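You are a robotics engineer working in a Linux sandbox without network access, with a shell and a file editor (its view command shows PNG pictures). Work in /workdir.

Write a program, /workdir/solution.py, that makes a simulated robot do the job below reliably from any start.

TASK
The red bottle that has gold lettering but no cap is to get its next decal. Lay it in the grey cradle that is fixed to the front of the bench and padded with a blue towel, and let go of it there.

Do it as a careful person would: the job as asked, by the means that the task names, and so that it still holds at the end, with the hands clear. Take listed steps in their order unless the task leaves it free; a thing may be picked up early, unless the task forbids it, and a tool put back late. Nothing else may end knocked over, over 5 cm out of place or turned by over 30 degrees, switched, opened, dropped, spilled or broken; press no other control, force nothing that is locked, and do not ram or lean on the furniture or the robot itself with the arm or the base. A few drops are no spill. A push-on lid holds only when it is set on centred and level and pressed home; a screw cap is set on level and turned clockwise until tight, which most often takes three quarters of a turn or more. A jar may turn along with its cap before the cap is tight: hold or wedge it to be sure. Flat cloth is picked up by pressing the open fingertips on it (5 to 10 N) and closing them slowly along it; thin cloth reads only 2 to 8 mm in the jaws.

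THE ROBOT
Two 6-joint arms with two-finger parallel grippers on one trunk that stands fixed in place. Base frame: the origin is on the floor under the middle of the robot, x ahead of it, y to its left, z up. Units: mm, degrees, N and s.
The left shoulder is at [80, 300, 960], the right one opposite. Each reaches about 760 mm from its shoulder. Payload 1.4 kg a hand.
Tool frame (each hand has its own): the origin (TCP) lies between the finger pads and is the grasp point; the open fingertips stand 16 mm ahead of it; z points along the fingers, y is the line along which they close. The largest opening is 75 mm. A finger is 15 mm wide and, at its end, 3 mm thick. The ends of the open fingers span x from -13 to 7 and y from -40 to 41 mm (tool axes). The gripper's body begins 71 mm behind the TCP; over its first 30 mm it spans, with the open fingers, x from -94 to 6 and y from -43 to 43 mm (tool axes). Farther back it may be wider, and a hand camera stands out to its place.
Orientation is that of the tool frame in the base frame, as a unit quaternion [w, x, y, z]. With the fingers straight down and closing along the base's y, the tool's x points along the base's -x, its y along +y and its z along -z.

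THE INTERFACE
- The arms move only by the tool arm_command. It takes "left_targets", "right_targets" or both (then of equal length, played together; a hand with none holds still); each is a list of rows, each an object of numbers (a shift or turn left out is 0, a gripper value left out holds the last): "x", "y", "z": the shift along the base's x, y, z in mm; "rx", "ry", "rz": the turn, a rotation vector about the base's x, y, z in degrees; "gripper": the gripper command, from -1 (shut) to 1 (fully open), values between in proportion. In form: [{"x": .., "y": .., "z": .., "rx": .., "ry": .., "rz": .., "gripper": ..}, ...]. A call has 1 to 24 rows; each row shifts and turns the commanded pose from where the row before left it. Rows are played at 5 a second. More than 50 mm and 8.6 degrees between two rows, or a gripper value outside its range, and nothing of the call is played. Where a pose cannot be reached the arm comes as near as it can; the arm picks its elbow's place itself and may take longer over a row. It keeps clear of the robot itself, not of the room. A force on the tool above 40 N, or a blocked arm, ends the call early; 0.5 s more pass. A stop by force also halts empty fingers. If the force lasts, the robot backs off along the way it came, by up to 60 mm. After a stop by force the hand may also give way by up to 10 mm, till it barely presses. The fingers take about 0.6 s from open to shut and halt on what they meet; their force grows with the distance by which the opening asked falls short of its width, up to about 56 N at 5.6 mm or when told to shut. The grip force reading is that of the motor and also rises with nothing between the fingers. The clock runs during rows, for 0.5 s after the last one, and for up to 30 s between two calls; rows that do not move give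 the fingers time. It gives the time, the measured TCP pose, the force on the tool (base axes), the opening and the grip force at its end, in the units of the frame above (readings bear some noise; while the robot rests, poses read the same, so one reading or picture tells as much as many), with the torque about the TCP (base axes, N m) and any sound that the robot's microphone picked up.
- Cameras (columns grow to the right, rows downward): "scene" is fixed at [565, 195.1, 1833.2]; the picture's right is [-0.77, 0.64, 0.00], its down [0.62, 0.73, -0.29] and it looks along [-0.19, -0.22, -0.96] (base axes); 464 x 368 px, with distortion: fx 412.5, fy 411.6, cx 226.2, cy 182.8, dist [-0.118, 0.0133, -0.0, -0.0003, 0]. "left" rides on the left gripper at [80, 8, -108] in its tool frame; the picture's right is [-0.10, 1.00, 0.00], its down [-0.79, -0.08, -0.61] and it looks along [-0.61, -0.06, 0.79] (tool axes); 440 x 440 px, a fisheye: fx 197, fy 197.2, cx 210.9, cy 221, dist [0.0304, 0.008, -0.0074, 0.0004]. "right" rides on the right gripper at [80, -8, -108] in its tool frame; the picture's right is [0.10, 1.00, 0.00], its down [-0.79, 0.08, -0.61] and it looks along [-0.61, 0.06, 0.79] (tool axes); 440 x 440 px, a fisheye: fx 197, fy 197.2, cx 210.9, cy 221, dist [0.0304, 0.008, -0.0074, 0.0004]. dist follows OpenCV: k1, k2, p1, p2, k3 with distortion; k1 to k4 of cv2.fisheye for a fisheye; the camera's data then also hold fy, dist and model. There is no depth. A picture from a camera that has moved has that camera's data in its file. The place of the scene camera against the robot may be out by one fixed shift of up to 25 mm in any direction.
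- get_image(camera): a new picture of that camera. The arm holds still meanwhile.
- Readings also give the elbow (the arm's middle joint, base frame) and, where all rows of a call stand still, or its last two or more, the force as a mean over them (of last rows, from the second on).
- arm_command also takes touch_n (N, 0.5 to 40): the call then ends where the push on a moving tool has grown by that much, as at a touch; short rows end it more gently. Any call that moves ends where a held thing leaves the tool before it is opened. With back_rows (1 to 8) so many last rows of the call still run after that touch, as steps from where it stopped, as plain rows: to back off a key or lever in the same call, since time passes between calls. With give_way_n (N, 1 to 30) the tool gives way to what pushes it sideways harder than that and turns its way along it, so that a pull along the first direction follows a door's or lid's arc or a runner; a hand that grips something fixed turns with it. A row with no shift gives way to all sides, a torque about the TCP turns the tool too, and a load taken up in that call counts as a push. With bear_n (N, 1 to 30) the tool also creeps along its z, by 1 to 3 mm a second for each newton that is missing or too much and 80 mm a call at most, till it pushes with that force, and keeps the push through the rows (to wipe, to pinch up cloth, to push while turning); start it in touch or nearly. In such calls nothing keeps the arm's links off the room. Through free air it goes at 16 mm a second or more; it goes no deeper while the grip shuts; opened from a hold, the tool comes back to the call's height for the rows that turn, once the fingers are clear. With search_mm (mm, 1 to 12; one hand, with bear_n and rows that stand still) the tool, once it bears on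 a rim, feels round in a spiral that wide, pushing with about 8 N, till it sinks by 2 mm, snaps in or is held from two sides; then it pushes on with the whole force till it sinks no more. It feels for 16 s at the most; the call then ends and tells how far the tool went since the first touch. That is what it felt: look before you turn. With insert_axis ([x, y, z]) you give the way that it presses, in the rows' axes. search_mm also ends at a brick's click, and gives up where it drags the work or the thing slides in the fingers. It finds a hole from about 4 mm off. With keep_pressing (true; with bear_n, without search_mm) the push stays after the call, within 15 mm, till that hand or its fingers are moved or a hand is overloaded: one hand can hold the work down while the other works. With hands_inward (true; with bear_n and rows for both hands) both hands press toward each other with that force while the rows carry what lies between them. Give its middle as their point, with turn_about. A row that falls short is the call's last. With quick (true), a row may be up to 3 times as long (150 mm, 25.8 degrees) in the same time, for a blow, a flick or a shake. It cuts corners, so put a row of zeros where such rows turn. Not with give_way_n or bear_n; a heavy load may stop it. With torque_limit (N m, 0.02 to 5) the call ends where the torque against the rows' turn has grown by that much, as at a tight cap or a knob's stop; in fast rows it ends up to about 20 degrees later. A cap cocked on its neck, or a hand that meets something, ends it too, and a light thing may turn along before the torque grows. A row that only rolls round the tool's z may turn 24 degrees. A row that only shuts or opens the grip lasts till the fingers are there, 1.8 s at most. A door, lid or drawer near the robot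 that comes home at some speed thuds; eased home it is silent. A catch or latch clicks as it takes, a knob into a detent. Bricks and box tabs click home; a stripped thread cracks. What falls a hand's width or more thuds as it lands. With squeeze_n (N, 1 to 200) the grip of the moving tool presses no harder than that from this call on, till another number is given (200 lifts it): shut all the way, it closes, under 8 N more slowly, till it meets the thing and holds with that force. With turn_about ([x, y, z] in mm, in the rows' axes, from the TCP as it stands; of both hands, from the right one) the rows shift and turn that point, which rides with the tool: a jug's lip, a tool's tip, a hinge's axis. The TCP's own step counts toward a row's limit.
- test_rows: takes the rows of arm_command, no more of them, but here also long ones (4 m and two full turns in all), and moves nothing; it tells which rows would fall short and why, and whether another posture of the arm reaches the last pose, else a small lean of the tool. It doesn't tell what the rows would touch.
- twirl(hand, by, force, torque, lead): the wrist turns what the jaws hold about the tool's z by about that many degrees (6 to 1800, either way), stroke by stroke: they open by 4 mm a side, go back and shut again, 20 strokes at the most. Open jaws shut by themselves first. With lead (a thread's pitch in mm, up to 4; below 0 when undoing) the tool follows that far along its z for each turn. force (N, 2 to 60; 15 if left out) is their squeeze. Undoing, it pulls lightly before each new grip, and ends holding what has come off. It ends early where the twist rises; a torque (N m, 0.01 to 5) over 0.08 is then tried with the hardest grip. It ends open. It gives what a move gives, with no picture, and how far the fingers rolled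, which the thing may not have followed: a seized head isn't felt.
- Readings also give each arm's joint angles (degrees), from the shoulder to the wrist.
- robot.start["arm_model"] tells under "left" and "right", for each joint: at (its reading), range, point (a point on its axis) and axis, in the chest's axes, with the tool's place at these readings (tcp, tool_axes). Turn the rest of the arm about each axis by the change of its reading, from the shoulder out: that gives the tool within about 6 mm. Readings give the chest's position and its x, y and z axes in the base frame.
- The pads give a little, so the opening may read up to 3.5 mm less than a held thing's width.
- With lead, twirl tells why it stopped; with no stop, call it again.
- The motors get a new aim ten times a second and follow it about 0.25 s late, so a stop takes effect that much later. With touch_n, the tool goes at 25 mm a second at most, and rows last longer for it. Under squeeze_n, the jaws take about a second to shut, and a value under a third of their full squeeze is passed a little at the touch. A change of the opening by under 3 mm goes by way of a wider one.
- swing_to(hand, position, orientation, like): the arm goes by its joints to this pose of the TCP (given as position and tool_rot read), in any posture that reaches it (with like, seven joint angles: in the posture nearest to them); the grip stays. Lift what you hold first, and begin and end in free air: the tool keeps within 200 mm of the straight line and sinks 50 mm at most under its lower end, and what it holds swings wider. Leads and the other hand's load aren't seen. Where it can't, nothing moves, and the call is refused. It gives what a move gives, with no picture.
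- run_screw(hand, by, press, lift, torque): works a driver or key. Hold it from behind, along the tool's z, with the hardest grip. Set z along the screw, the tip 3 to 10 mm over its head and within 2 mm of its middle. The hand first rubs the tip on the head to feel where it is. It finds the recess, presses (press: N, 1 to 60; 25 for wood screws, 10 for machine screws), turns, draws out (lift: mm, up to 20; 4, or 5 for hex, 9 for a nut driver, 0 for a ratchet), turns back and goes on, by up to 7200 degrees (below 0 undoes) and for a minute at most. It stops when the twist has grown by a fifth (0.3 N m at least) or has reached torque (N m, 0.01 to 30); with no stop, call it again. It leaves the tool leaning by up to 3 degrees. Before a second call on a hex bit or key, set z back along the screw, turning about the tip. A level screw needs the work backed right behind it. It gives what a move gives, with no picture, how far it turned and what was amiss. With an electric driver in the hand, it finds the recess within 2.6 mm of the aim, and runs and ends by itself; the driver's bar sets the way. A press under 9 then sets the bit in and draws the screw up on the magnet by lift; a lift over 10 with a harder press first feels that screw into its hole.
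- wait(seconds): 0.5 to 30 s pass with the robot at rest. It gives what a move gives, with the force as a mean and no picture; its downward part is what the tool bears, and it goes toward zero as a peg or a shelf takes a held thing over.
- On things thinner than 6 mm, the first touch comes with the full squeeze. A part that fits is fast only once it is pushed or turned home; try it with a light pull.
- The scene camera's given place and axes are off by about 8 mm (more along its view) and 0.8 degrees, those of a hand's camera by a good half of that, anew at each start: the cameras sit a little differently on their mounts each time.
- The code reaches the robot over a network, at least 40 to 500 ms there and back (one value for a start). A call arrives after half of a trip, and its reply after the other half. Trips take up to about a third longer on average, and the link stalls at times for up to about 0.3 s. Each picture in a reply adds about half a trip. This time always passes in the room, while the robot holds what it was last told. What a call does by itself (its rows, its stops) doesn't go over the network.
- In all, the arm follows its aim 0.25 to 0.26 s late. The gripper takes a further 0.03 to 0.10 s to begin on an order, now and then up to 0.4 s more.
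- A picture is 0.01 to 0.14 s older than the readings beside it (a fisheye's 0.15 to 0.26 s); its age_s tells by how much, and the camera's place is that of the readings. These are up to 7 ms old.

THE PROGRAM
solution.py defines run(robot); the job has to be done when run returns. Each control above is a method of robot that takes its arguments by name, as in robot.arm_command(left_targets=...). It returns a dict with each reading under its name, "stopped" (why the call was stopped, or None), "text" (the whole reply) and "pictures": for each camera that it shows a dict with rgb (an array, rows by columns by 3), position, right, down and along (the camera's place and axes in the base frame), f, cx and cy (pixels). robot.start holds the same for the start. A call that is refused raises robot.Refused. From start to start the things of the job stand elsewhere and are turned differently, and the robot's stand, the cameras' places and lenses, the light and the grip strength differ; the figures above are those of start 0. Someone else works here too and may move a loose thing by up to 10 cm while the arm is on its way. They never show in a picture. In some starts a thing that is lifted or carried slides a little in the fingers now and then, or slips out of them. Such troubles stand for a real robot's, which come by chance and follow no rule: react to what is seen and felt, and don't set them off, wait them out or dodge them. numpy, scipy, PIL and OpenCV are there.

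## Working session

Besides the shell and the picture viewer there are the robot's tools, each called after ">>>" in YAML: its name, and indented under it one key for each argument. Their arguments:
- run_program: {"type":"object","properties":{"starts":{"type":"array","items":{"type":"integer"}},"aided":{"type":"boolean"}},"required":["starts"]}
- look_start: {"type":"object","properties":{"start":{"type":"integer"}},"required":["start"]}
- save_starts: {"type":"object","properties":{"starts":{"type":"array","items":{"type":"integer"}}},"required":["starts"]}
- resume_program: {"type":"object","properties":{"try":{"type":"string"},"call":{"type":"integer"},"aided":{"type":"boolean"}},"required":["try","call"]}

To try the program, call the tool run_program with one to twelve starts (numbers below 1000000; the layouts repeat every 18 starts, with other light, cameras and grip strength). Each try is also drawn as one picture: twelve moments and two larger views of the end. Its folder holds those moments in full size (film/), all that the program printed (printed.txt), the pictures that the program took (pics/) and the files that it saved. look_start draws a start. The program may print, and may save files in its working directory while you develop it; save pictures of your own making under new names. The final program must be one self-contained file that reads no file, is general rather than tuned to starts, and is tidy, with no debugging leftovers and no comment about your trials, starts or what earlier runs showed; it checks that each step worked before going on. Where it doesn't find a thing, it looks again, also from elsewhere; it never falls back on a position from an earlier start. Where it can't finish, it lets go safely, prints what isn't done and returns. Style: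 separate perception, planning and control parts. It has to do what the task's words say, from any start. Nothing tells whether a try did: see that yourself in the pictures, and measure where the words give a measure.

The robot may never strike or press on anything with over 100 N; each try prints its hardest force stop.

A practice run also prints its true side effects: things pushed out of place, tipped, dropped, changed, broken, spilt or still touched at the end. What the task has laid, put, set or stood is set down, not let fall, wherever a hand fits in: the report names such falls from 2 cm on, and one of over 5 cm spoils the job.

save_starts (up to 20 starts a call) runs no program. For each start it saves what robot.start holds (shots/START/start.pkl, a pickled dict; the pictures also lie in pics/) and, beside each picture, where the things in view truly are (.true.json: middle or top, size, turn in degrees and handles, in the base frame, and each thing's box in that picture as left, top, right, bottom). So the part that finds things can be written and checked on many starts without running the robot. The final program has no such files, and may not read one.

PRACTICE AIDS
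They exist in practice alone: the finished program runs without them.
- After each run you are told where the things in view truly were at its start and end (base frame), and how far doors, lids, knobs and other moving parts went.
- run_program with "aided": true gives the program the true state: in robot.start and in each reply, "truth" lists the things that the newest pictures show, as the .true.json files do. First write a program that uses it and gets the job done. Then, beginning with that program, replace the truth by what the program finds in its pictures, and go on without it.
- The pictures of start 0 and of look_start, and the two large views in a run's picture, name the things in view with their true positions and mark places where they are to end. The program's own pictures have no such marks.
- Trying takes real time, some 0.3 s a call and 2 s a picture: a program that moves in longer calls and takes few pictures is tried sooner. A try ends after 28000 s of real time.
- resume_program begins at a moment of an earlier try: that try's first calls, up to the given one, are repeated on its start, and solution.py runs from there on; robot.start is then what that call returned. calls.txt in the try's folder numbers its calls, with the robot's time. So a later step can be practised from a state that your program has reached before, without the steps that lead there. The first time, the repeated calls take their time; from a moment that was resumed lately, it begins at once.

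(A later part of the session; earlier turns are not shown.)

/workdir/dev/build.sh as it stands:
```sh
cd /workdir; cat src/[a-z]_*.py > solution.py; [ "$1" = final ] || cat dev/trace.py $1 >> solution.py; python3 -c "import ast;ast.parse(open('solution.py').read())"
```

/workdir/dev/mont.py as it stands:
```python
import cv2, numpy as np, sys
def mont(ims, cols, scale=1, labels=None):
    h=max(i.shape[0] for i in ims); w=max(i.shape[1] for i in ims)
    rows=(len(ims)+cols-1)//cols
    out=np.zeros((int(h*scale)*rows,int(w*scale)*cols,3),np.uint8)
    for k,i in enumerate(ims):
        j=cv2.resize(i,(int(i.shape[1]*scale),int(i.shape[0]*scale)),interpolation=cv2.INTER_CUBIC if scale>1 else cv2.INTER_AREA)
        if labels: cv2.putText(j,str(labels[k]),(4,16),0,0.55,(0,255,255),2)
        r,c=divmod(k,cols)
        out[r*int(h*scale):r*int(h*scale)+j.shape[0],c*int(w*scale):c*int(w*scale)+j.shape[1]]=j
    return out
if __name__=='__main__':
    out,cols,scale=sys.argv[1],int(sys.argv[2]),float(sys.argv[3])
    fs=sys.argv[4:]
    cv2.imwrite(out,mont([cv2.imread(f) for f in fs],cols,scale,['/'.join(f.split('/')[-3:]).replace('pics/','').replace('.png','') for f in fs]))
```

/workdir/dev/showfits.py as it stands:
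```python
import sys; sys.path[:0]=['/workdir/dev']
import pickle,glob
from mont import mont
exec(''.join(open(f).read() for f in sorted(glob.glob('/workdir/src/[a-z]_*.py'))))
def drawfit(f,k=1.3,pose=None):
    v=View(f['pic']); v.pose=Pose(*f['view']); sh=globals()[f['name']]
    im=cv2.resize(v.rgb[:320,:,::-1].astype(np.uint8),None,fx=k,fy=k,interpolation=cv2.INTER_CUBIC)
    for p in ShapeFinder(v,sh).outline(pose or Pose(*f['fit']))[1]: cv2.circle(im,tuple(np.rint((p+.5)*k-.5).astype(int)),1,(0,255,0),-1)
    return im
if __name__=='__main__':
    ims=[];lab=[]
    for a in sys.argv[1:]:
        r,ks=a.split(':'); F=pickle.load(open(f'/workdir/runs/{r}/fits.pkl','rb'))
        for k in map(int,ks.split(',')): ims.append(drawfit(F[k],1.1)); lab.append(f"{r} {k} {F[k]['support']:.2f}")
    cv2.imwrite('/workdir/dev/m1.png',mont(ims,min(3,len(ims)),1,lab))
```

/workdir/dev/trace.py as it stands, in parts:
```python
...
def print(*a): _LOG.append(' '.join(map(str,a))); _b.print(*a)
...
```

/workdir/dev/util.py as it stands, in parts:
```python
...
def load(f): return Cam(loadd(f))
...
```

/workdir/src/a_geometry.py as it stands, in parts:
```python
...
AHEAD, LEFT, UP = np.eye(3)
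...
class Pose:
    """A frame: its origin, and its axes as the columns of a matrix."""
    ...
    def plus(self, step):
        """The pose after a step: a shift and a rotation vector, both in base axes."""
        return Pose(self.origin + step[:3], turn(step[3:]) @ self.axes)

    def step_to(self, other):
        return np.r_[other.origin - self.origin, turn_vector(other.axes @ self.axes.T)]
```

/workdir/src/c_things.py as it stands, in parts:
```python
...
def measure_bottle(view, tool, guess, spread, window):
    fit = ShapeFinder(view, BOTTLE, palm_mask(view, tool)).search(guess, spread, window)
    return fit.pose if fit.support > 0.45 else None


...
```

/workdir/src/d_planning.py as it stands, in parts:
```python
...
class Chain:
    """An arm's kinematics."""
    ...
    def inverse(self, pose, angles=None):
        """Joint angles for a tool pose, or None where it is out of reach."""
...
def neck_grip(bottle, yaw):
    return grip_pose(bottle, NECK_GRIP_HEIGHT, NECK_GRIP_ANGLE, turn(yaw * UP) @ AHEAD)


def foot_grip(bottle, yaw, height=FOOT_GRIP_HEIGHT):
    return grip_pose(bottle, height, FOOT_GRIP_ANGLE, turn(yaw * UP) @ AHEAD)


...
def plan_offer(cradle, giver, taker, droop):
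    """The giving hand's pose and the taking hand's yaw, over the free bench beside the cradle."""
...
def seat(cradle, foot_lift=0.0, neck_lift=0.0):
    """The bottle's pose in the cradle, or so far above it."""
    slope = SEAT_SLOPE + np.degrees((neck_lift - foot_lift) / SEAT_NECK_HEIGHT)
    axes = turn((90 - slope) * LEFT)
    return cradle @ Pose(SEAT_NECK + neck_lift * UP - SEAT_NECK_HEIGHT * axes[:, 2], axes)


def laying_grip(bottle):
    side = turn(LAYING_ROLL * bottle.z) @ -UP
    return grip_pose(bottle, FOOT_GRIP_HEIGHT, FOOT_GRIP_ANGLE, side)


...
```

>>> run_program:
  starts: [0]
  aided: true

```text
start 0: the program ran to its end; ended at 75 s after 40 calls; force stops 0; side effects: work bottle is still touched; picture: runs/006_start0/film.png
truly, at the start (base frame, mm): decorated bottle middle [582.0, 205.0, 982.0], turned -18.0 degrees; bottle cradle top [475.0, -106.0, 912.0], turned -90.0 degrees; gold stripe decal middle [391.0, -292.0, 880.0], its own corners [[391.0, -187.0, 880.0], [384.0, -398.0, 880.0], [391.0, -398.0, 880.0], [398.0, -187.0, 880.0]], 100% lying open; small rubber squeegee middle [427.0, -227.0, 883.0], turned -180.0 degrees; blue towel middle [405.0, -97.0, 914.0], its own corners [[453.0, -33.0, 905.0], [455.0, -162.0, 914.0], [452.0, -154.0, 923.0], [445.0, -25.0, 911.0]], 51% lying open; band decal sheet middle [566.0, -339.0, 923.0], its own corners [[449.0, -233.0, 922.0], [433.0, -422.0, 923.0], [682.0, -444.0, 923.0], [698.0, -255.0, 923.0]], 100% lying open; band decal sheet middle [566.0, -346.0, 922.0], its own corners [[444.0, -248.0, 922.0], [439.0, -438.0, 923.0], [688.0, -444.0, 923.0], [693.0, -254.0, 923.0]], 100% lying open; beige tub middle [578.0, -383.0, 899.0], turned -90.0 degrees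; black tray middle [608.0, -356.0, 917.0], turned -90.0 degrees; large rubber squeegee middle [549.0, 99.0, 883.0], turned -76.0 degrees; bottle swab middle [556.0, 399.0, 886.0], turned 15.0 degrees; sponge middle [440.0, 600.0, 896.0]; wipe sachet middle [619.0, 456.0, 882.0]; drinking flask middle [575.0, 515.0, 989.0], turned -90.0 degrees; seal decal middle [648.0, -184.0, 936.0], its own corners [[625.0, -178.0, 937.0], [642.0, -207.0, 936.0], [671.0, -190.0, 937.0], [654.0, -161.0, 936.0]], 100% lying open; stripe decal sheet middle [675.0, -358.0, 922.0], its own corners [[589.0, -250.0, 922.0], [601.0, -475.0, 922.0], [761.0, -466.0, 922.0], [749.0, -242.0, 922.0]], 100% lying open
truly, at the end (base frame, mm): decorated bottle middle [477.0, -128.0, 1053.0], turned -71.0 degrees; bottle cradle top [475.0, -106.0, 912.0], turned -90.0 degrees; blue towel middle [405.0, -97.0, 914.0], its own corners [[453.0, -33.0, 905.0], [455.0, -162.0, 914.0], [452.0, -154.0, 923.0], [445.0, -25.0, 911.0]], 51% lying open; small rubber squeegee middle [427.0, -227.0, 883.0], turned -180.0 degrees; gold stripe decal middle [391.0, -292.0, 880.0], its own corners [[391.0, -187.0, 880.0], [384.0, -398.0, 880.0], [391.0, -398.0, 880.0], [398.0, -187.0, 880.0]], 100% lying open; large rubber squeegee middle [549.0, 99.0, 883.0], turned -76.0 degrees; band decal middle [647.0, -60.0, 936.0], its own corners [[627.0, 28.0, 937.0], [631.0, -148.0, 937.0], [667.0, -147.0, 937.0], [663.0, 28.0, 937.0]], 100% lying open; seal decal middle [648.0, -184.0, 936.0], its own corners [[625.0, -178.0, 937.0], [642.0, -207.0, 936.0], [671.0, -190.0, 937.0], [654.0, -161.0, 936.0]], 100% lying open; name decal middle [695.0, -10.0, 936.0], its own corners [[676.0, -54.0, 936.0], [708.0, -56.0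, 937.0], [714.0, 34.0, 936.0], [682.0, 36.0, 936.0]], 100% lying open; band decal sheet middle [566.0, -339.0, 923.0], its own corners [[449.0, -233.0, 922.0], [433.0, -422.0, 923.0], [682.0, -444.0, 923.0], [698.0, -255.0, 923.0]], 100% lying open; band decal sheet middle [566.0, -346.0, 922.0], its own corners [[444.0, -248.0, 922.0], [439.0, -438.0, 923.0], [688.0, -444.0, 923.0], [693.0, -254.0, 923.0]], 100% lying open; seal decal middle [700.0, -160.0, 936.0], its own corners [[680.0, -146.0, 936.0], [686.0, -180.0, 936.0], [720.0, -174.0, 937.0], [714.0, -140.0, 936.0]], 100% lying open; pink tub middle [690.0, -177.0, 906.0], turned -101.0 degrees; seal decal middle [702.0, -105.0, 936.0], its own corners [[690.0, -84.0, 937.0], [681.0, -117.0, 937.0], [714.0, -126.0, 936.0], [723.0, -93.0, 936.0]], 100% lying open; grey tub middle [726.0, -34.0, 906.0], turned -90.0 degrees; white tray liner middle [728.0, -78.0, 937.0], its own corners [[584.0, 57.0, 945.0], [584.0, -213.0, 946.0], [873.0, -213.0, 936.0], [873.0, 57.0, 936.0]], 100% lying open
[array([574., 182., 880.])]
gold 0.032899793
TROUBLE the left camera does not see the bottle where it should be
```

```bash
cd /workdir && cat runs/006_start0/trace.txt
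```

```text
[1] 2.3 l to [ 295.  298. 1050.] err [-1.   0.2  1.3 -0.  -0.3 -0.1] F [-0.6, 0.8, -0.9] w 74.7 0.1 load 0.0
[2] 5.1 l to [ 310.  300. 1155.] err [-2.3  0.7 -0.8  0.2  0.2 -0. ] F [1.3, -0.4, 2.5] w 74.7 0.0 load 0.0
[3]  pic left TRUE [582.0, 205.0, 982.0] rel [107. 311. 102.] tilt 0 yaw -18.0
   fit#0 FINGERS 0.91 d [-10.9  -0.4  -1.   -0.    0.2  -0. ] 
[4] 8.5 r to [ 295. -302. 1050.] err [ 0.2  1.   2.2 -0.1 -0.5  0.2] F [-0.1, 0.6, -2.7] w 75.0 0.1 load 0.0
[5] 11.3 r to [ 310. -300. 1155.] err [-3.2  0.  -1.   0.  -0.   0. ] F [-0.7, -0.3, 0.7] w 75.0 0.2 load 0.0
[6]  pic right TRUE [582.0, 205.0, 982.0] rel [107. 311. 102.] tilt 0 yaw -18.0
   fit#1 FINGERS 0.92 d [ 5.4 -0.6 -2.1 -0.1  0.1 -0.1] 
[7]  pic scene TRUE [582.0, 205.0, 982.0] rel [107. 311. 102.] tilt 0 yaw -18.0
[array([574., 182., 880.])]
[8] 15.1 l to [ 477.  205. 1145.] err [ 1.  -1.1 -1.   0.1  0.  -0. ] F [-5.0, 1.0, -4.5] w 74.7 0.0 load 0.0
[9]  pic left TRUE [582.0, 205.0, 982.0] rel [107. 311. 102.] tilt 0 yaw -18.0
   fit#2 BOTTLE 0.98 d [25.1 30.3 20.   2.8 -1.4  0. ] c [ 596.9  207.6 1001.9] tilt 3.1 | h 247.1 off [-59.   23.1  96.6] alpha 120.8 side -3.0
gold 0.032899793
[10] 18.5 l to [ 557.  209. 1114.] err [-1.4  1.6 -3.8  0.1  0.4  0.2] F [0.6, -0.3, 1.8] w 74.7 0.1 load 0.0
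[11]  pic left TRUE [582.0, 205.0, 982.0] rel [107. 311. 102.] tilt 0 yaw -18.0
   fit#3 BOTTLE 0.94 d [-8.9  3.  -0.7  0.3 -0.3 -0. ] c [ 587.5  210.  1001.1] tilt 3.5 | h 211.6 off [-9.  -1.5 28.2] alpha 107.7 side -0.3
[12] 21.6 l to [ 585.  205. 1092.] err [-0.8  0.  -0.2 -0.1  0.1  0.2] F [-5.4, -0.4, -1.1] w 74.7 0.0 load 0.0
[13]  pic left TRUE [582.0, 205.0, 982.0] rel [107. 311. 102.] tilt 0 yaw -18.0
   fit#4 BOTTLE 0.93 d [-0.4 -1.3 -1.2  0.1 -0.7 -0. ] c [585.8 208.6 999.9] tilt 4.0 | h 194.0 off [ 0.6 -1.9 -1.8] alpha 107.8 side -0.2
[14] 24.3 l to [ 582.  204. 1091.] err [-1.6 -0.7 -5.   0.3  0.9  0.1] F [5.0, -0.2, 1.7] w 74.7 0.2 load 0.0
[15] 26.2 l to [ 582.  204. 1091.] err [ 0.6  0.5  1.4 -0.3 -0.3 -0.1] F [4.3, -1.4, 0.3] w 74.7 0.1 load 0.0
[16]  pic left TRUE [582.0, 205.0, 982.0] rel [107. 311. 102.] tilt 0 yaw -18.0
   fit#5 BOTTLE 0.91 d [-0.4 -0.5  1.3 -0.2 -0.2 -0. ] c [ 584.9  208.5 1001.2] tilt 4.0 | h 193.0 off [ 0.5 -0.6 -1.7] alpha 106.9 side -0.0
[17] grip left_targets -1.0 -> 26.0 75.0
[18] 32.8 l to [ 583.  204. 1163.] err [ 0.1  1.4  4.5  0.1 -0.4  0.1] F [-0.7, -0.3, -4.7] w 26.0 55.9 load 1.0
[19] 36.3 l to [ 542.  149. 1202.] err [-0.3  1.5  4.9  0.2 -0.9  0.1] F [-9.1, -0.3, -11.3] w 26.0 55.9 load 1.0
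[20]  pic left TRUE [503.0, 115.0, 1119.0] rel [ 28. 221. 239.] tilt 35 yaw -46.0
   fit#6 BOTTLE 0.73 d [ 0.7 -1.2 -0.3 -0.2 -0.1  0.2] c [ 510.9  116.3 1126.2] tilt 29.5 | h 194.5 off [ 0.6 -0.4 -1.9] alpha 107.1 side 0.2
[21] 40.4 r to [ 428.   17. 1085.] err [-1.3  1.4 -2.  -0.   0.3  0.5] F [-5.6, -4.7, -2.4] w 75.0 0.0 load 0.0
[22]  pic right TRUE [504.0, 116.0, 1119.0] rel [ 29. 222. 239.] tilt 35 yaw -46.0
   fit#7 BOTTLE 0.67 d [-10.6  -2.9   1.4  -3.8   4.1  -0.5] c [ 506.9  118.7 1122.3] tilt 35.1 | h -4.3 off [27.2  3.6 77.8] alpha 70.7 side -0.9
[23] 43.9 r to [ 445.   46. 1058.] err [ 0.7  0.2  1.2  0.1 -0.1  0. ] F [-3.5, -1.9, -2.2] w 75.0 0.0 load 0.0
[24]  pic right TRUE [504.0, 116.0, 1119.0] rel [ 29. 222. 239.] tilt 35 yaw -46.0
   fit#8 BOTTLE 0.66 d [-0.1 -0.2  0.7 -0.9  0.7  0. ] c [ 507.8  119.8 1121.9] tilt 36.2 | h -5.1 off [10.6  0.3 38.8] alpha 74.8 side -0.0
[25] 47.4 r to [ 469.   75. 1041.] err [-0.4 -0.5  0.6 -0.  -0.1  0.1] F [-3.9, -4.3, -1.7] w 75.0 0.1 load 0.0
[26]  pic right TRUE [504.0, 116.0, 1119.0] rel [ 29. 222. 239.] tilt 35 yaw -46.0
   fit#9 BOTTLE 0.62 d [-2.1 -1.9 -0.  -0.3  0.   0.1] c [ 505.7  118.3 1121.6] tilt 36.4 | h 3.8 off [-0.3  0.4 -1.3] alpha 75.8 side 0.1
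[27] 50.6 r to [ 480.   88. 1068.] err [ 0.6 -0.1  1.2  0.1 -0.   0.1] F [-4.6, -3.5, -1.9] w 75.0 0.1 load 0.0
[28]  pic right TRUE [504.0, 116.0, 1119.0] rel [ 29. 222. 239.] tilt 35 yaw -46.0
   fit#10 BOTTLE 0.61 d [-0.3  0.2  1.8 -0.5  0.6 -0.1] c [ 506.4  119.1 1122.6] tilt 37.2 | h 34.8 off [-0.1  0.8 -0.2] alpha 75.1 side -0.2
[29] grip right_targets -1.0 -> 25.7 71.2
[30] 55.2 r to [ 481.   88. 1069.] err [ 0.3 -0.7  1.7  0.   0.   0. ] F [-2.1, -2.3, -1.8] w 71.2 56.5 load 0.5
[31] 57.0 l to [ 542.  151. 1207.] err [-0.1  0.6  0.6  0.3  0.2  0.1] F [-6.0, -0.8, -7.7] w 25.7 56.3 load 0.5
[32] 59.1 r to [ 481.   88. 1069.] err [ 0.3  0.2  3.2  0.3 -0.3  0.1] F [-0.1, -0.5, -1.4] w 71.2 55.5 load 1.0
[33] 61.1 l to [ 542.  151. 1207.] err [ 0.   0.2 -0.5 -0.3 -0.1  0. ] F [-0.9, -0.2, -1.7] w 25.7 55.8 load 0.0
[34] grip left_targets 1.0 -> 75.0 71.2
[35] 65.4 l to [ 484.  217. 1229.] err [ 1.3  2.1  1.3 -0.2 -0.3 -0.1] F [4.0, 0.2, 3.6] w 75.0 0.1 load 0.0
[36] 69.1 r to [ 419. -125. 1031.] err [-1.3 -0.8 -1.5  0.1  0.3  0.2] F [2.2, 0.1, 0.9] w 71.2 56.4 load 1.0
[37] 72.1 l to [ 454.   -5. 1085.] err [ 2.2 -0.6  5.7 -0.4 -0.7 -0. ] F [-2.2, 2.3, -0.6] w 75.0 0.0 load 0.0
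[38]  pic left TRUE [477.0, -127.0, 1053.0] rel [  2. -21. 173.] tilt 68 yaw -71.0
   fit#11 CRADLE 0.80 d [24.   8.5 16.8  0.5 -5.6 -0.6] 
[39]  pic left TRUE [477.0, -127.0, 1053.0] rel [  2. -21. 173.] tilt 68 yaw -71.0
   fit#12 BOTTLE 0.44 d [ -7.7 -13.7  11.7   2.   -2.8  -4.5] in cradle [  2.3 -22.3 172.3] tilt 68.6 hd -5.2
TROUBLE the left camera does not see the bottle where it should be
[40]  pic scene TRUE [477.0, -127.0, 1053.0] rel [  2. -21. 173.] tilt 68 yaw -71.0
```

View /workdir/runs/006_start0/film.png

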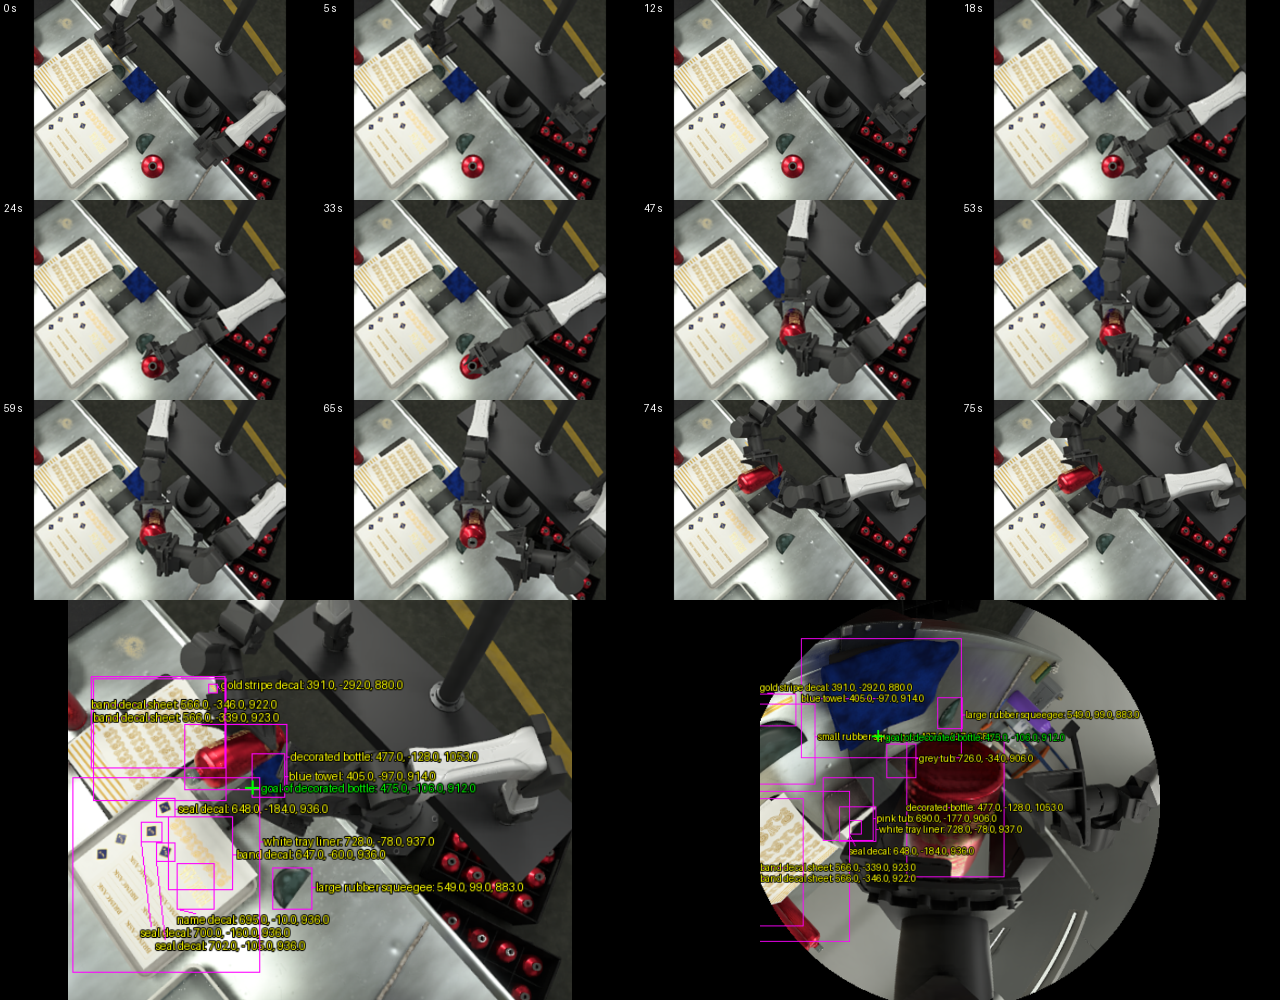

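```bash
cd /workdir && python3 dev/showfits.py 006_start0:2,5,6,10,11,12
```

```text
(no output)
```

View /workdir/dev/m1.png

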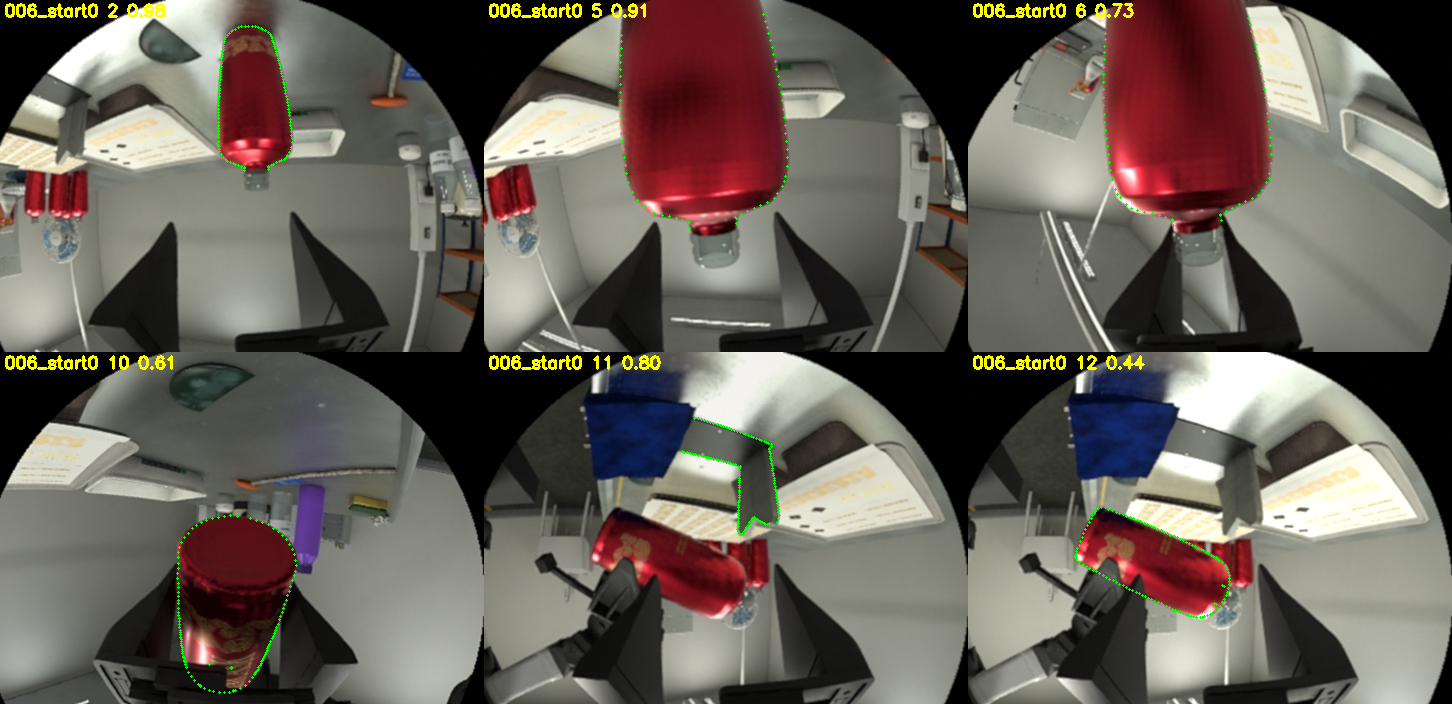

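```bash
cd /workdir && sed -i 's/fit.support > 0.45/fit.support > 0.3/' src/c_things.py && sh dev/build.sh
```

```text
(no output)
```

>>> run_program:
  starts: [0]
  aided: true

```text
start 0: the program ran to its end; ended at 97 s after 53 calls; force stops 0; side effects: work bottle is still touched; picture: runs/007_start0/film.png
truly, at the start (base frame, mm): decorated bottle middle [582.0, 205.0, 982.0], turned -18.0 degrees; bottle cradle top [475.0, -106.0, 912.0], turned -90.0 degrees; gold stripe decal middle [391.0, -292.0, 880.0], its own corners [[391.0, -187.0, 880.0], [384.0, -398.0, 880.0], [391.0, -398.0, 880.0], [398.0, -187.0, 880.0]], 100% lying open; small rubber squeegee middle [427.0, -227.0, 883.0], turned -180.0 degrees; blue towel middle [405.0, -97.0, 914.0], its own corners [[453.0, -33.0, 905.0], [455.0, -162.0, 914.0], [452.0, -154.0, 923.0], [445.0, -25.0, 911.0]], 51% lying open; band decal sheet middle [566.0, -339.0, 923.0], its own corners [[449.0, -233.0, 922.0], [433.0, -422.0, 923.0], [682.0, -444.0, 923.0], [698.0, -255.0, 923.0]], 100% lying open; band decal sheet middle [566.0, -346.0, 922.0], its own corners [[444.0, -248.0, 922.0], [439.0, -438.0, 923.0], [688.0, -444.0, 923.0], [693.0, -254.0, 923.0]], 100% lying open; beige tub middle [578.0, -383.0, 899.0], turned -90.0 degrees; black tray middle [608.0, -356.0, 917.0], turned -90.0 degrees; large rubber squeegee middle [549.0, 99.0, 883.0], turned -76.0 degrees; bottle swab middle [556.0, 399.0, 886.0], turned 15.0 degrees; sponge middle [440.0, 600.0, 896.0]; wipe sachet middle [619.0, 456.0, 882.0]; drinking flask middle [575.0, 515.0, 989.0], turned -90.0 degrees; seal decal middle [648.0, -184.0, 936.0], its own corners [[625.0, -178.0, 937.0], [642.0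, -207.0, 936.0], [671.0, -190.0, 937.0], [654.0, -161.0, 936.0]], 100% lying open; stripe decal sheet middle [675.0, -358.0, 922.0], its own corners [[589.0, -250.0, 922.0], [601.0, -475.0, 922.0], [761.0, -466.0, 922.0], [749.0, -242.0, 922.0]], 100% lying open
truly, at the end (base frame, mm): decorated bottle middle [464.0, -60.0, 995.0], turned -82.0 degrees; bottle cradle top [475.0, -106.0, 912.0], turned -90.0 degrees; blue towel middle [405.0, -97.0, 914.0], its own corners [[453.0, -34.0, 905.0], [455.0, -162.0, 914.0], [453.0, -155.0, 923.0], [443.0, -25.0, 911.0]], 52% lying open; small rubber squeegee middle [427.0, -227.0, 883.0], turned -180.0 degrees; band decal middle [647.0, -60.0, 936.0], its own corners [[627.0, 28.0, 937.0], [631.0, -148.0, 937.0], [667.0, -147.0, 937.0], [663.0, 28.0, 937.0]], 100% lying open; seal decal middle [648.0, -184.0, 936.0], its own corners [[625.0, -178.0, 937.0], [642.0, -207.0, 936.0], [671.0, -190.0, 937.0], [654.0, -161.0, 936.0]], 100% lying open; large rubber squeegee middle [549.0, 99.0, 883.0], turned -76.0 degrees; seal decal middle [702.0, -105.0, 936.0], its own corners [[690.0, -84.0, 937.0], [681.0, -117.0, 937.0], [714.0, -126.0, 936.0], [723.0, -93.0, 936.0]], 100% lying open; seal decal middle [700.0, -160.0, 936.0], its own corners [[680.0, -146.0, 936.0], [686.0, -180.0, 936.0], [720.0, -174.0, 937.0], [714.0, -140.0, 936.0]], 100% lying open; pink tub middle [690.0, -177.0, 906.0], turned -101.0 degrees; gold stripe decal middle [391.0, -292.0, 880.0], its own corners [[391.0, -187.0, 880.0], [384.0, -398.0, 880.0], [391.0, -398.0, 880.0], [398.0, -187.0, 880.0]], 100% lying open; name decal middle [695.0, -10.0, 936.0], its own corners [[676.0, -54.0, 936.0], [708.0, -56.0, 937.0], [714.0, 34.0, 936.0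], [682.0, 36.0, 936.0]], 100% lying open; band decal sheet middle [566.0, -339.0, 923.0], its own corners [[449.0, -233.0, 922.0], [433.0, -422.0, 923.0], [682.0, -444.0, 923.0], [698.0, -255.0, 923.0]], 100% lying open; white tray liner middle [728.0, -78.0, 937.0], its own corners [[584.0, 57.0, 945.0], [584.0, -213.0, 946.0], [873.0, -213.0, 936.0], [873.0, 57.0, 936.0]], 100% lying open; band decal sheet middle [566.0, -346.0, 922.0], its own corners [[444.0, -248.0, 922.0], [439.0, -438.0, 923.0], [688.0, -444.0, 923.0], [693.0, -254.0, 923.0]], 100% lying open; decal tray middle [741.0, -78.0, 938.0], turned -90.0 degrees
[array([574., 182., 880.])]
gold 0.030851256
miss 30 [[-3.8, 5.7, 28.3], [-9.9, 11.7, 46.4]]
TROUBLE the left camera does not see the bottle where it should be
```

```bash
cd /workdir && tail -32 runs/007_start0/trace.txt; python3 dev/showfits.py 007_start0:12,13,14
```

```text
[30] 55.1 r to [ 470.   69. 1038.] err [-0.1 -0.2 -2.   0.1  0.1  0. ] F [2.1, 2.5, 2.4] w 75.0 0.1 load 0.0
[31] 57.1 r to [ 470.   69. 1038.] err [-0.8  0.7  1.  -0.1  0.   0.3] F [-1.3, -1.2, -0.2] w 75.0 0.0 load 0.0
[32]  pic right TRUE [504.0, 114.0, 1116.0] rel [ 29. 220. 236.] tilt 34 yaw -44.0
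   fit#10 BOTTLE 0.72 d [ 0.1 -1.2  0.2 -0.2 -0.1  0.1] c [ 505.1  114.8 1118.8] tilt 35.9 | h 3.2 off [-0.1 -1.9 -0.2] alpha 76.0 side 0.1
[33] 59.9 r to [ 482.   83. 1064.] err [ 0.5 -0.7  2.2  0.4 -0.3 -0.1] F [-3.4, -3.5, -1.4] w 75.0 0.0 load 0.0
[34] 61.6 r to [ 482.   83. 1064.] err [-0.6 -0.1  1.5 -0.  -0.   0.2] F [-1.3, -2.4, -1.8] w 75.0 0.1 load 0.0
[35]  pic right TRUE [504.0, 114.0, 1116.0] rel [ 29. 220. 236.] tilt 34 yaw -44.0
   fit#11 BOTTLE 0.61 d [-0.1  0.4  1.8 -0.2 -0.1  0.1] c [ 504.8  115.6 1120.5] tilt 36.0 | h 34.3 off [0.1 0.  0.5] alpha 75.9 side 0.1
[36] grip right_targets -1.0 -> 25.4 70.9
[37] 66.2 r to [ 481.   83. 1066.] err [ 0.4 -0.8  1.7 -0.   0.1 -0. ] F [-1.5, -0.4, -2.2] w 70.9 55.3 load 0.5
[38] 67.9 l to [ 541.  150. 1206.] err [-0.3 -0.8  0.2  0.1  0.1  0. ] F [0.0, 0.5, -3.7] w 25.4 55.5 load 0.5
[39] 70.0 r to [ 481.   83. 1066.] err [ 0.2  0.2  2.9  0.2 -0.2  0.1] F [2.0, 1.0, -1.9] w 70.9 55.3 load 1.0
[40] 72.0 l to [ 541.  150. 1206.] err [ 0.1 -1.5 -0.9 -0.1 -0.  -0.1] F [1.9, 0.4, 2.3] w 25.4 56.0 load 0.0
[41] grip left_targets 1.0 -> 74.9 70.9
[42] 76.2 l to [ 483.  215. 1228.] err [ 2.1  0.3 -0.5 -0.   0.2  0.1] F [6.5, 1.7, 5.0] w 74.9 0.1 load 0.0
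[43] 80.4 r to [ 419. -125. 1031.] err [ 2.3 -0.4  0.5 -0.9 -1.5  0.2] F [2.8, 1.9, 0.9] w 67.0 55.3 load 1.0
[44] 83.3 l to [ 454.   -5. 1085.] err [ 0.9 -1.5  3.5 -0.4 -0.3  0.3] F [-4.4, 2.3, -3.2] w 74.9 0.0 load 0.0
[45]  pic left TRUE [410.0, -87.0, 992.0] rel [-65.  19. 112.] tilt 130 yaw -54.0
   fit#12 CRADLE 0.79 d [24.2  8.3 17.1  0.5 -5.7 -0.7] 
[46]  pic left TRUE [410.0, -87.0, 992.0] rel [-65.  19. 112.] tilt 130 yaw -54.0
   fit#13 BOTTLE 0.41 d [-37.2 -19.4 -78.9   3.  -21.4  -7.5] in cradle [-53.2 -34.4 113.1] tilt 50.2 hd -10.2
[47] 88.8 r to [ 471. -100. 1068.] err [ 2.5 -1.   3.4 -0.4 -3.2  0.9] F [-7.4, -0.6, -7.4] w 67.0 55.2 load 1.0
[48] 90.7 r to [ 471. -100. 1068.] err [ 1.2 -0.2 -0.3 -0.2 -0.4  0.2] F [-3.8, -0.3, -5.6] w 66.9 54.1 load 1.0
[49]  pic left TRUE [447.0, -63.0, 1031.0] rel [-28.  43. 151.] tilt 114 yaw -74.0
   fit#14 BOTTLE 0.44 d [-6.5  5.5 27.9 -0.7 -6.   1.7] in cradle [  2.2   9.  162.7] tilt 68.5 hd 2.0
miss 30 [[-3.8, 5.7, 28.3], [-9.9, 11.7, 46.4]]
[50] 93.8 r to [ 477. -108. 1036.] err [ 1.2  0.4 -1.  -0.4 -0.5  0.1] F [-1.2, 0.9, -3.4] w 66.1 51.4 load 1.0
[51] 95.5 r to [ 477. -108. 1036.] err [ 0.4  0.1 -0.1 -0.3 -0.1  0. ] F [2.9, 0.4, -2.7] w 66.1 51.6 load 1.0
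[52]  pic left TRUE [464.0, -60.0, 995.0] rel [-11.  46. 115.] tilt 119 yaw -82.0
   fit#15 BOTTLE 0.16 d [10.1 13.8 -5.1  1.8 -7.6 -4.8] in cradle [ 13.9   4.9 130.8] tilt 67.0 hd -5.5
TROUBLE the left camera does not see the bottle where it should be
[53]  pic scene TRUE [464.0, -60.0, 995.0] rel [-11.  46. 115.] tilt 119 yaw -82.0
```

View /workdir/dev/m1.png

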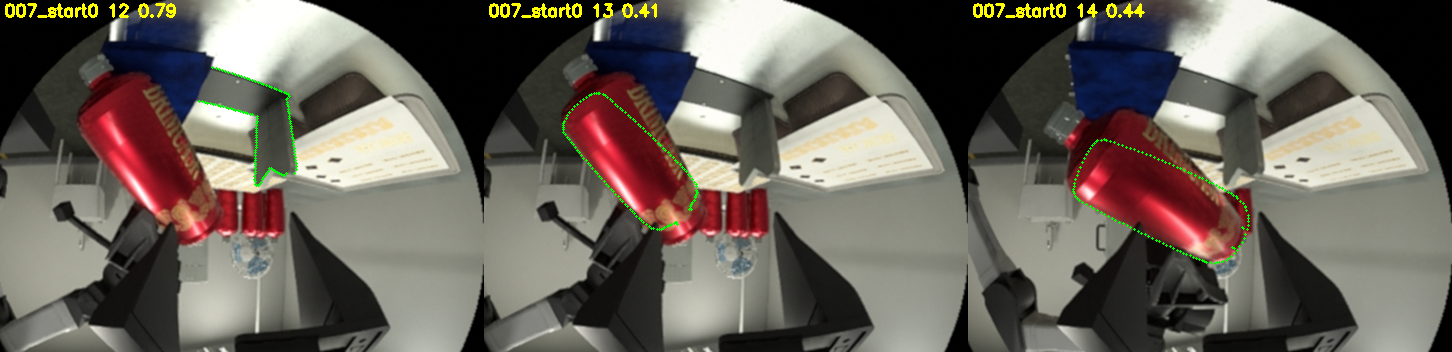

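View /workdir/runs/007_start0/film.png

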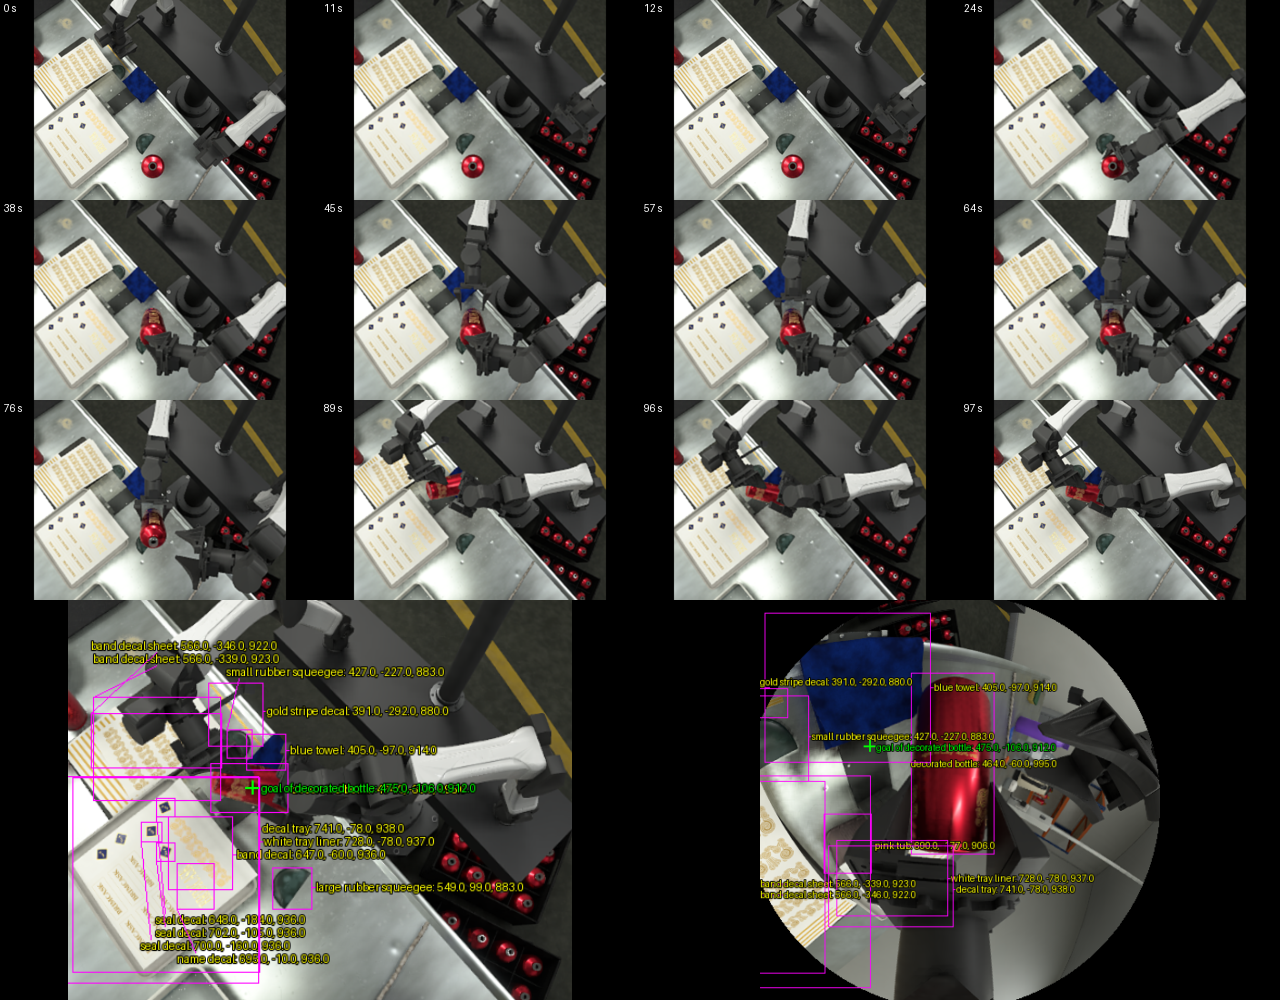

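```bash
cd /workdir && cat > dev/reach.py <<'E'
import sys; sys.path[:0]=['/workdir/dev']
from showfits import *
import json
np.set_printoptions(suppress=True,linewidth=200,precision=1)
def layout(s):
    st=pickle.load(open(f'/workdir/shots/{s}/start.pkl','rb'))
    T={}
    for f in glob.glob(f'/workdir/shots/{s}/pics/*.true.json'):
        d=json.load(open(f)); d=d if isinstance(d,list) else d.get('things',d)
        for t in d: T[t['name']]=t
    return st,T
if __name__=='__main__':
    st,T=layout(0)
    L,R=Chain(st,'left'),Chain(st,'right'); print(R.limits.T)
    cr=Pose(np.array(T['bottle cradle']['top'])-[0,0,32],np.eye(3))
    offer,yaw=plan_offer(cr,L,R,20)
    b=offer@neck_grip(Pose(np.zeros(3),np.eye(3)),0).inverse()
    a=foot_grip(b,yaw); held=a.inverse()@b
    import showfits
    for roll in (52,70,80,90):
        showfits.LAYING_ROLL=roll
        e=laying_grip(seat(cr,70,90)); s=a.step_to(e)
        print(roll,[round(float(np.cross((a.plus(s*t)@held).z,-UP)@a.plus(s*t).axes[:,1]),2) for t in np.linspace(0,1,9)])
    seen=set()
    for s in range(18):
        st,T=layout(s); top=tuple(T['bottle cradle']['top'])
        print(s,top,T['decorated bottle']['centre'])
        if top in seen: continue
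        seen.add(top); cr=Pose(np.array(top)-[0,0,32],np.eye(3))
        for roll in (50,70,80,90):
            showfits.LAYING_ROLL=roll
            print('    ',roll,R.inverse(laying_grip(seat(cr,70,90))),R.inverse(laying_grip(seat(cr,25,0))))
E
python3 dev/reach.py
```

```text
[[-148.  -88.    2.  -88.    2. -118.]
 [ 173.  118.  175.   88.  178.  118.]]
52 [0.5, 0.53, 0.55, 0.56, 0.58, 0.58, 0.58, 0.58, 0.57]
70 [0.5, 0.51, 0.51, 0.5, 0.48, 0.45, 0.41, 0.37, 0.32]
80 [0.5, 0.5, 0.48, 0.46, 0.42, 0.37, 0.31, 0.24, 0.16]
90 [0.5, 0.49, 0.46, 0.41, 0.35, 0.28, 0.19, 0.1, 0.0]
0 (475.0, -106.0, 912.0) [582.0, 205.0, 982.0]
     50 [ 10.8   1.4 111.9  16.5  49.8  26.4] [ 10.3   9.4 111.8  21.3  47.6  28.3]
     70 [  5.3   6.6 121.  -10.7  28.9  39.5] [  5.3  13.5 122.7  -7.2  28.1  41.7]
     80 [  3.9  12.5 126.1 -37.9  21.   56.4] [  4.   18.9 129.  -35.5  20.7  59. ]
     90 [  3.4  24.9 127.6 -80.2  17.2  85.7] [  3.5  31.2 131.9 -79.3  17.5  88.4]
1 (475.0, -106.0, 912.0) [550.0, 247.0, 982.0]
2 (525.0, -56.0, 912.0) [660.0, 251.0, 982.0]
     50 [16.6 14.  98.1 14.9 54.4 31. ] [15.9 21.4 97.1 20.2 51.2 34. ]
     70 [ 11.7  18.2 107.9 -13.5  34.7  44.6] [ 11.6  24.1 109.6 -11.   33.3  49. ]
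     80 [ 10.4  23.4 111.9 -36.9  27.4  59. ] [ 10.4  28.9 115.  -36.6  26.8  64.5]
     90 [  9.8  32.6 112.6 -68.3  23.4  80.9] [ 10.   38.2 116.9 -69.6  23.9  86.7]
3 (525.0, -6.0, 912.0) [469.0, 299.0, 982.0]
     50 [23.3 17.4 94.4 12.7 59.9 35.6] [22.4 24.3 93.6 17.2 55.7 39.9]
     70 [ 18.5  20.8 105.2 -16.6  41.   48.5] [ 18.3  26.6 107.3 -15.7  39.   54.7]
     80 [ 17.   25.8 108.8 -37.7  34.   60.7] [ 17.1  31.3 112.2 -39.3  33.3  68.1]
     90 [ 16.3  33.9 109.4 -63.7  29.7  77.9] [ 16.6  39.6 113.6 -66.9  30.6  85.7]
4 (425.0, -106.0, 912.0) [496.0, 242.0, 982.0]
     50 [ 12.7  -9.5 122.2  16.1  51.3  28. ] [ 12.   -1.2 123.5  19.   48.7  30.1]
     70 [  6.2  -4.1 132.2 -11.9  29.7  40.3] [  6.1   3.5 134.8 -10.3  28.8  42.8]
     80 [  4.6   2.6 137.8 -40.   21.6  56.7] [  4.6  10.1 141.3 -39.7  21.3  59.7]
     90 [  3.9  16.9 140.2 -84.3  17.7  85.2] [  4.1  25.2 144.5 -85.6  18.   88.3]
5 (525.0, -56.0, 912.0) [620.0, 310.0, 982.0]
6 (475.0, -56.0, 912.0) [524.0, 254.0, 982.0]
     50 [ 19.    3.7 110.4  12.   56.3  32.7] [ 18.1  11.2 110.6  15.6  52.7  36.1]
     70 [ 13.4   8.3 120.6 -17.2  36.2  45.6] [ 13.2  14.9 123.  -16.5  34.6  50.5]
     80 [ 11.8  14.2 124.9 -41.1  28.8  59.4] [ 11.9  20.8 128.3 -42.6  28.2  65.4]
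     90 [ 11.1  24.5 126.1 -73.1  24.6  80.2] [ 11.3  31.5 130.3 -76.2  25.3  86.5]
7 (525.0, -6.0, 912.0) [622.0, 323.0, 982.0]
8 (475.0, -106.0, 912.0) [498.0, 260.0, 982.0]
9 (525.0, -6.0, 912.0) [661.0, 304.0, 982.0]
10 (475.0, -106.0, 912.0) [412.0, 217.0, 982.0]
11 (525.0, -56.0, 912.0) [518.0, 253.0, 982.0]
12 (475.0, -56.0, 912.0) [456.0, 268.0, 982.0]
13 (575.0, -56.0, 912.0) [547.0, 242.0, 982.0]
     50 [14.7 24.8 83.4 19.7 52.9 29.6] [14.2 32.2 80.9 26.7 50.1 32.3]
     70 [10.5 28.2 93.3 -8.2 33.5 43.7] [10.4 33.7 94.4 -4.2 32.2 47.7]
     80 [  9.3  32.7  97.2 -31.2  26.3  58.6] [  9.3  37.4 100.2 -29.6  25.8  63.7]
     90 [  8.7  41.2  97.4 -62.2  22.4  81.5] [  8.9  45.5 102.2 -62.4  22.9  86.9]
14 (525.0, -56.0, 912.0) [539.0, 269.0, 982.0]
15 (525.0, -56.0, 912.0) [470.0, 291.0, 982.0]
16 (425.0, -56.0, 912.0) [482.0, 291.0, 982.0]
     50 [ 22.1  -6.7 120.7  10.8  58.8  34.8] [ 20.9   1.1 122.3  12.6  54.6  38.6]
     70 [ 15.6  -2.  131.8 -19.2  38.3  46.9] [ 15.3   5.5 135.  -20.6  36.4  52.3]
     80 [ 13.7   4.7 136.6 -43.7  30.6  59.9] [ 13.8  12.6 140.5 -47.6  30.   66.5]
     90 [ 12.8  16.4 138.5 -76.5  26.3  79.3] [ 13.1  25.4 142.7 -82.1  27.1  86.2]
17 (475.0, -56.0, 912.0) [419.0, 239.0, 982.0]
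```

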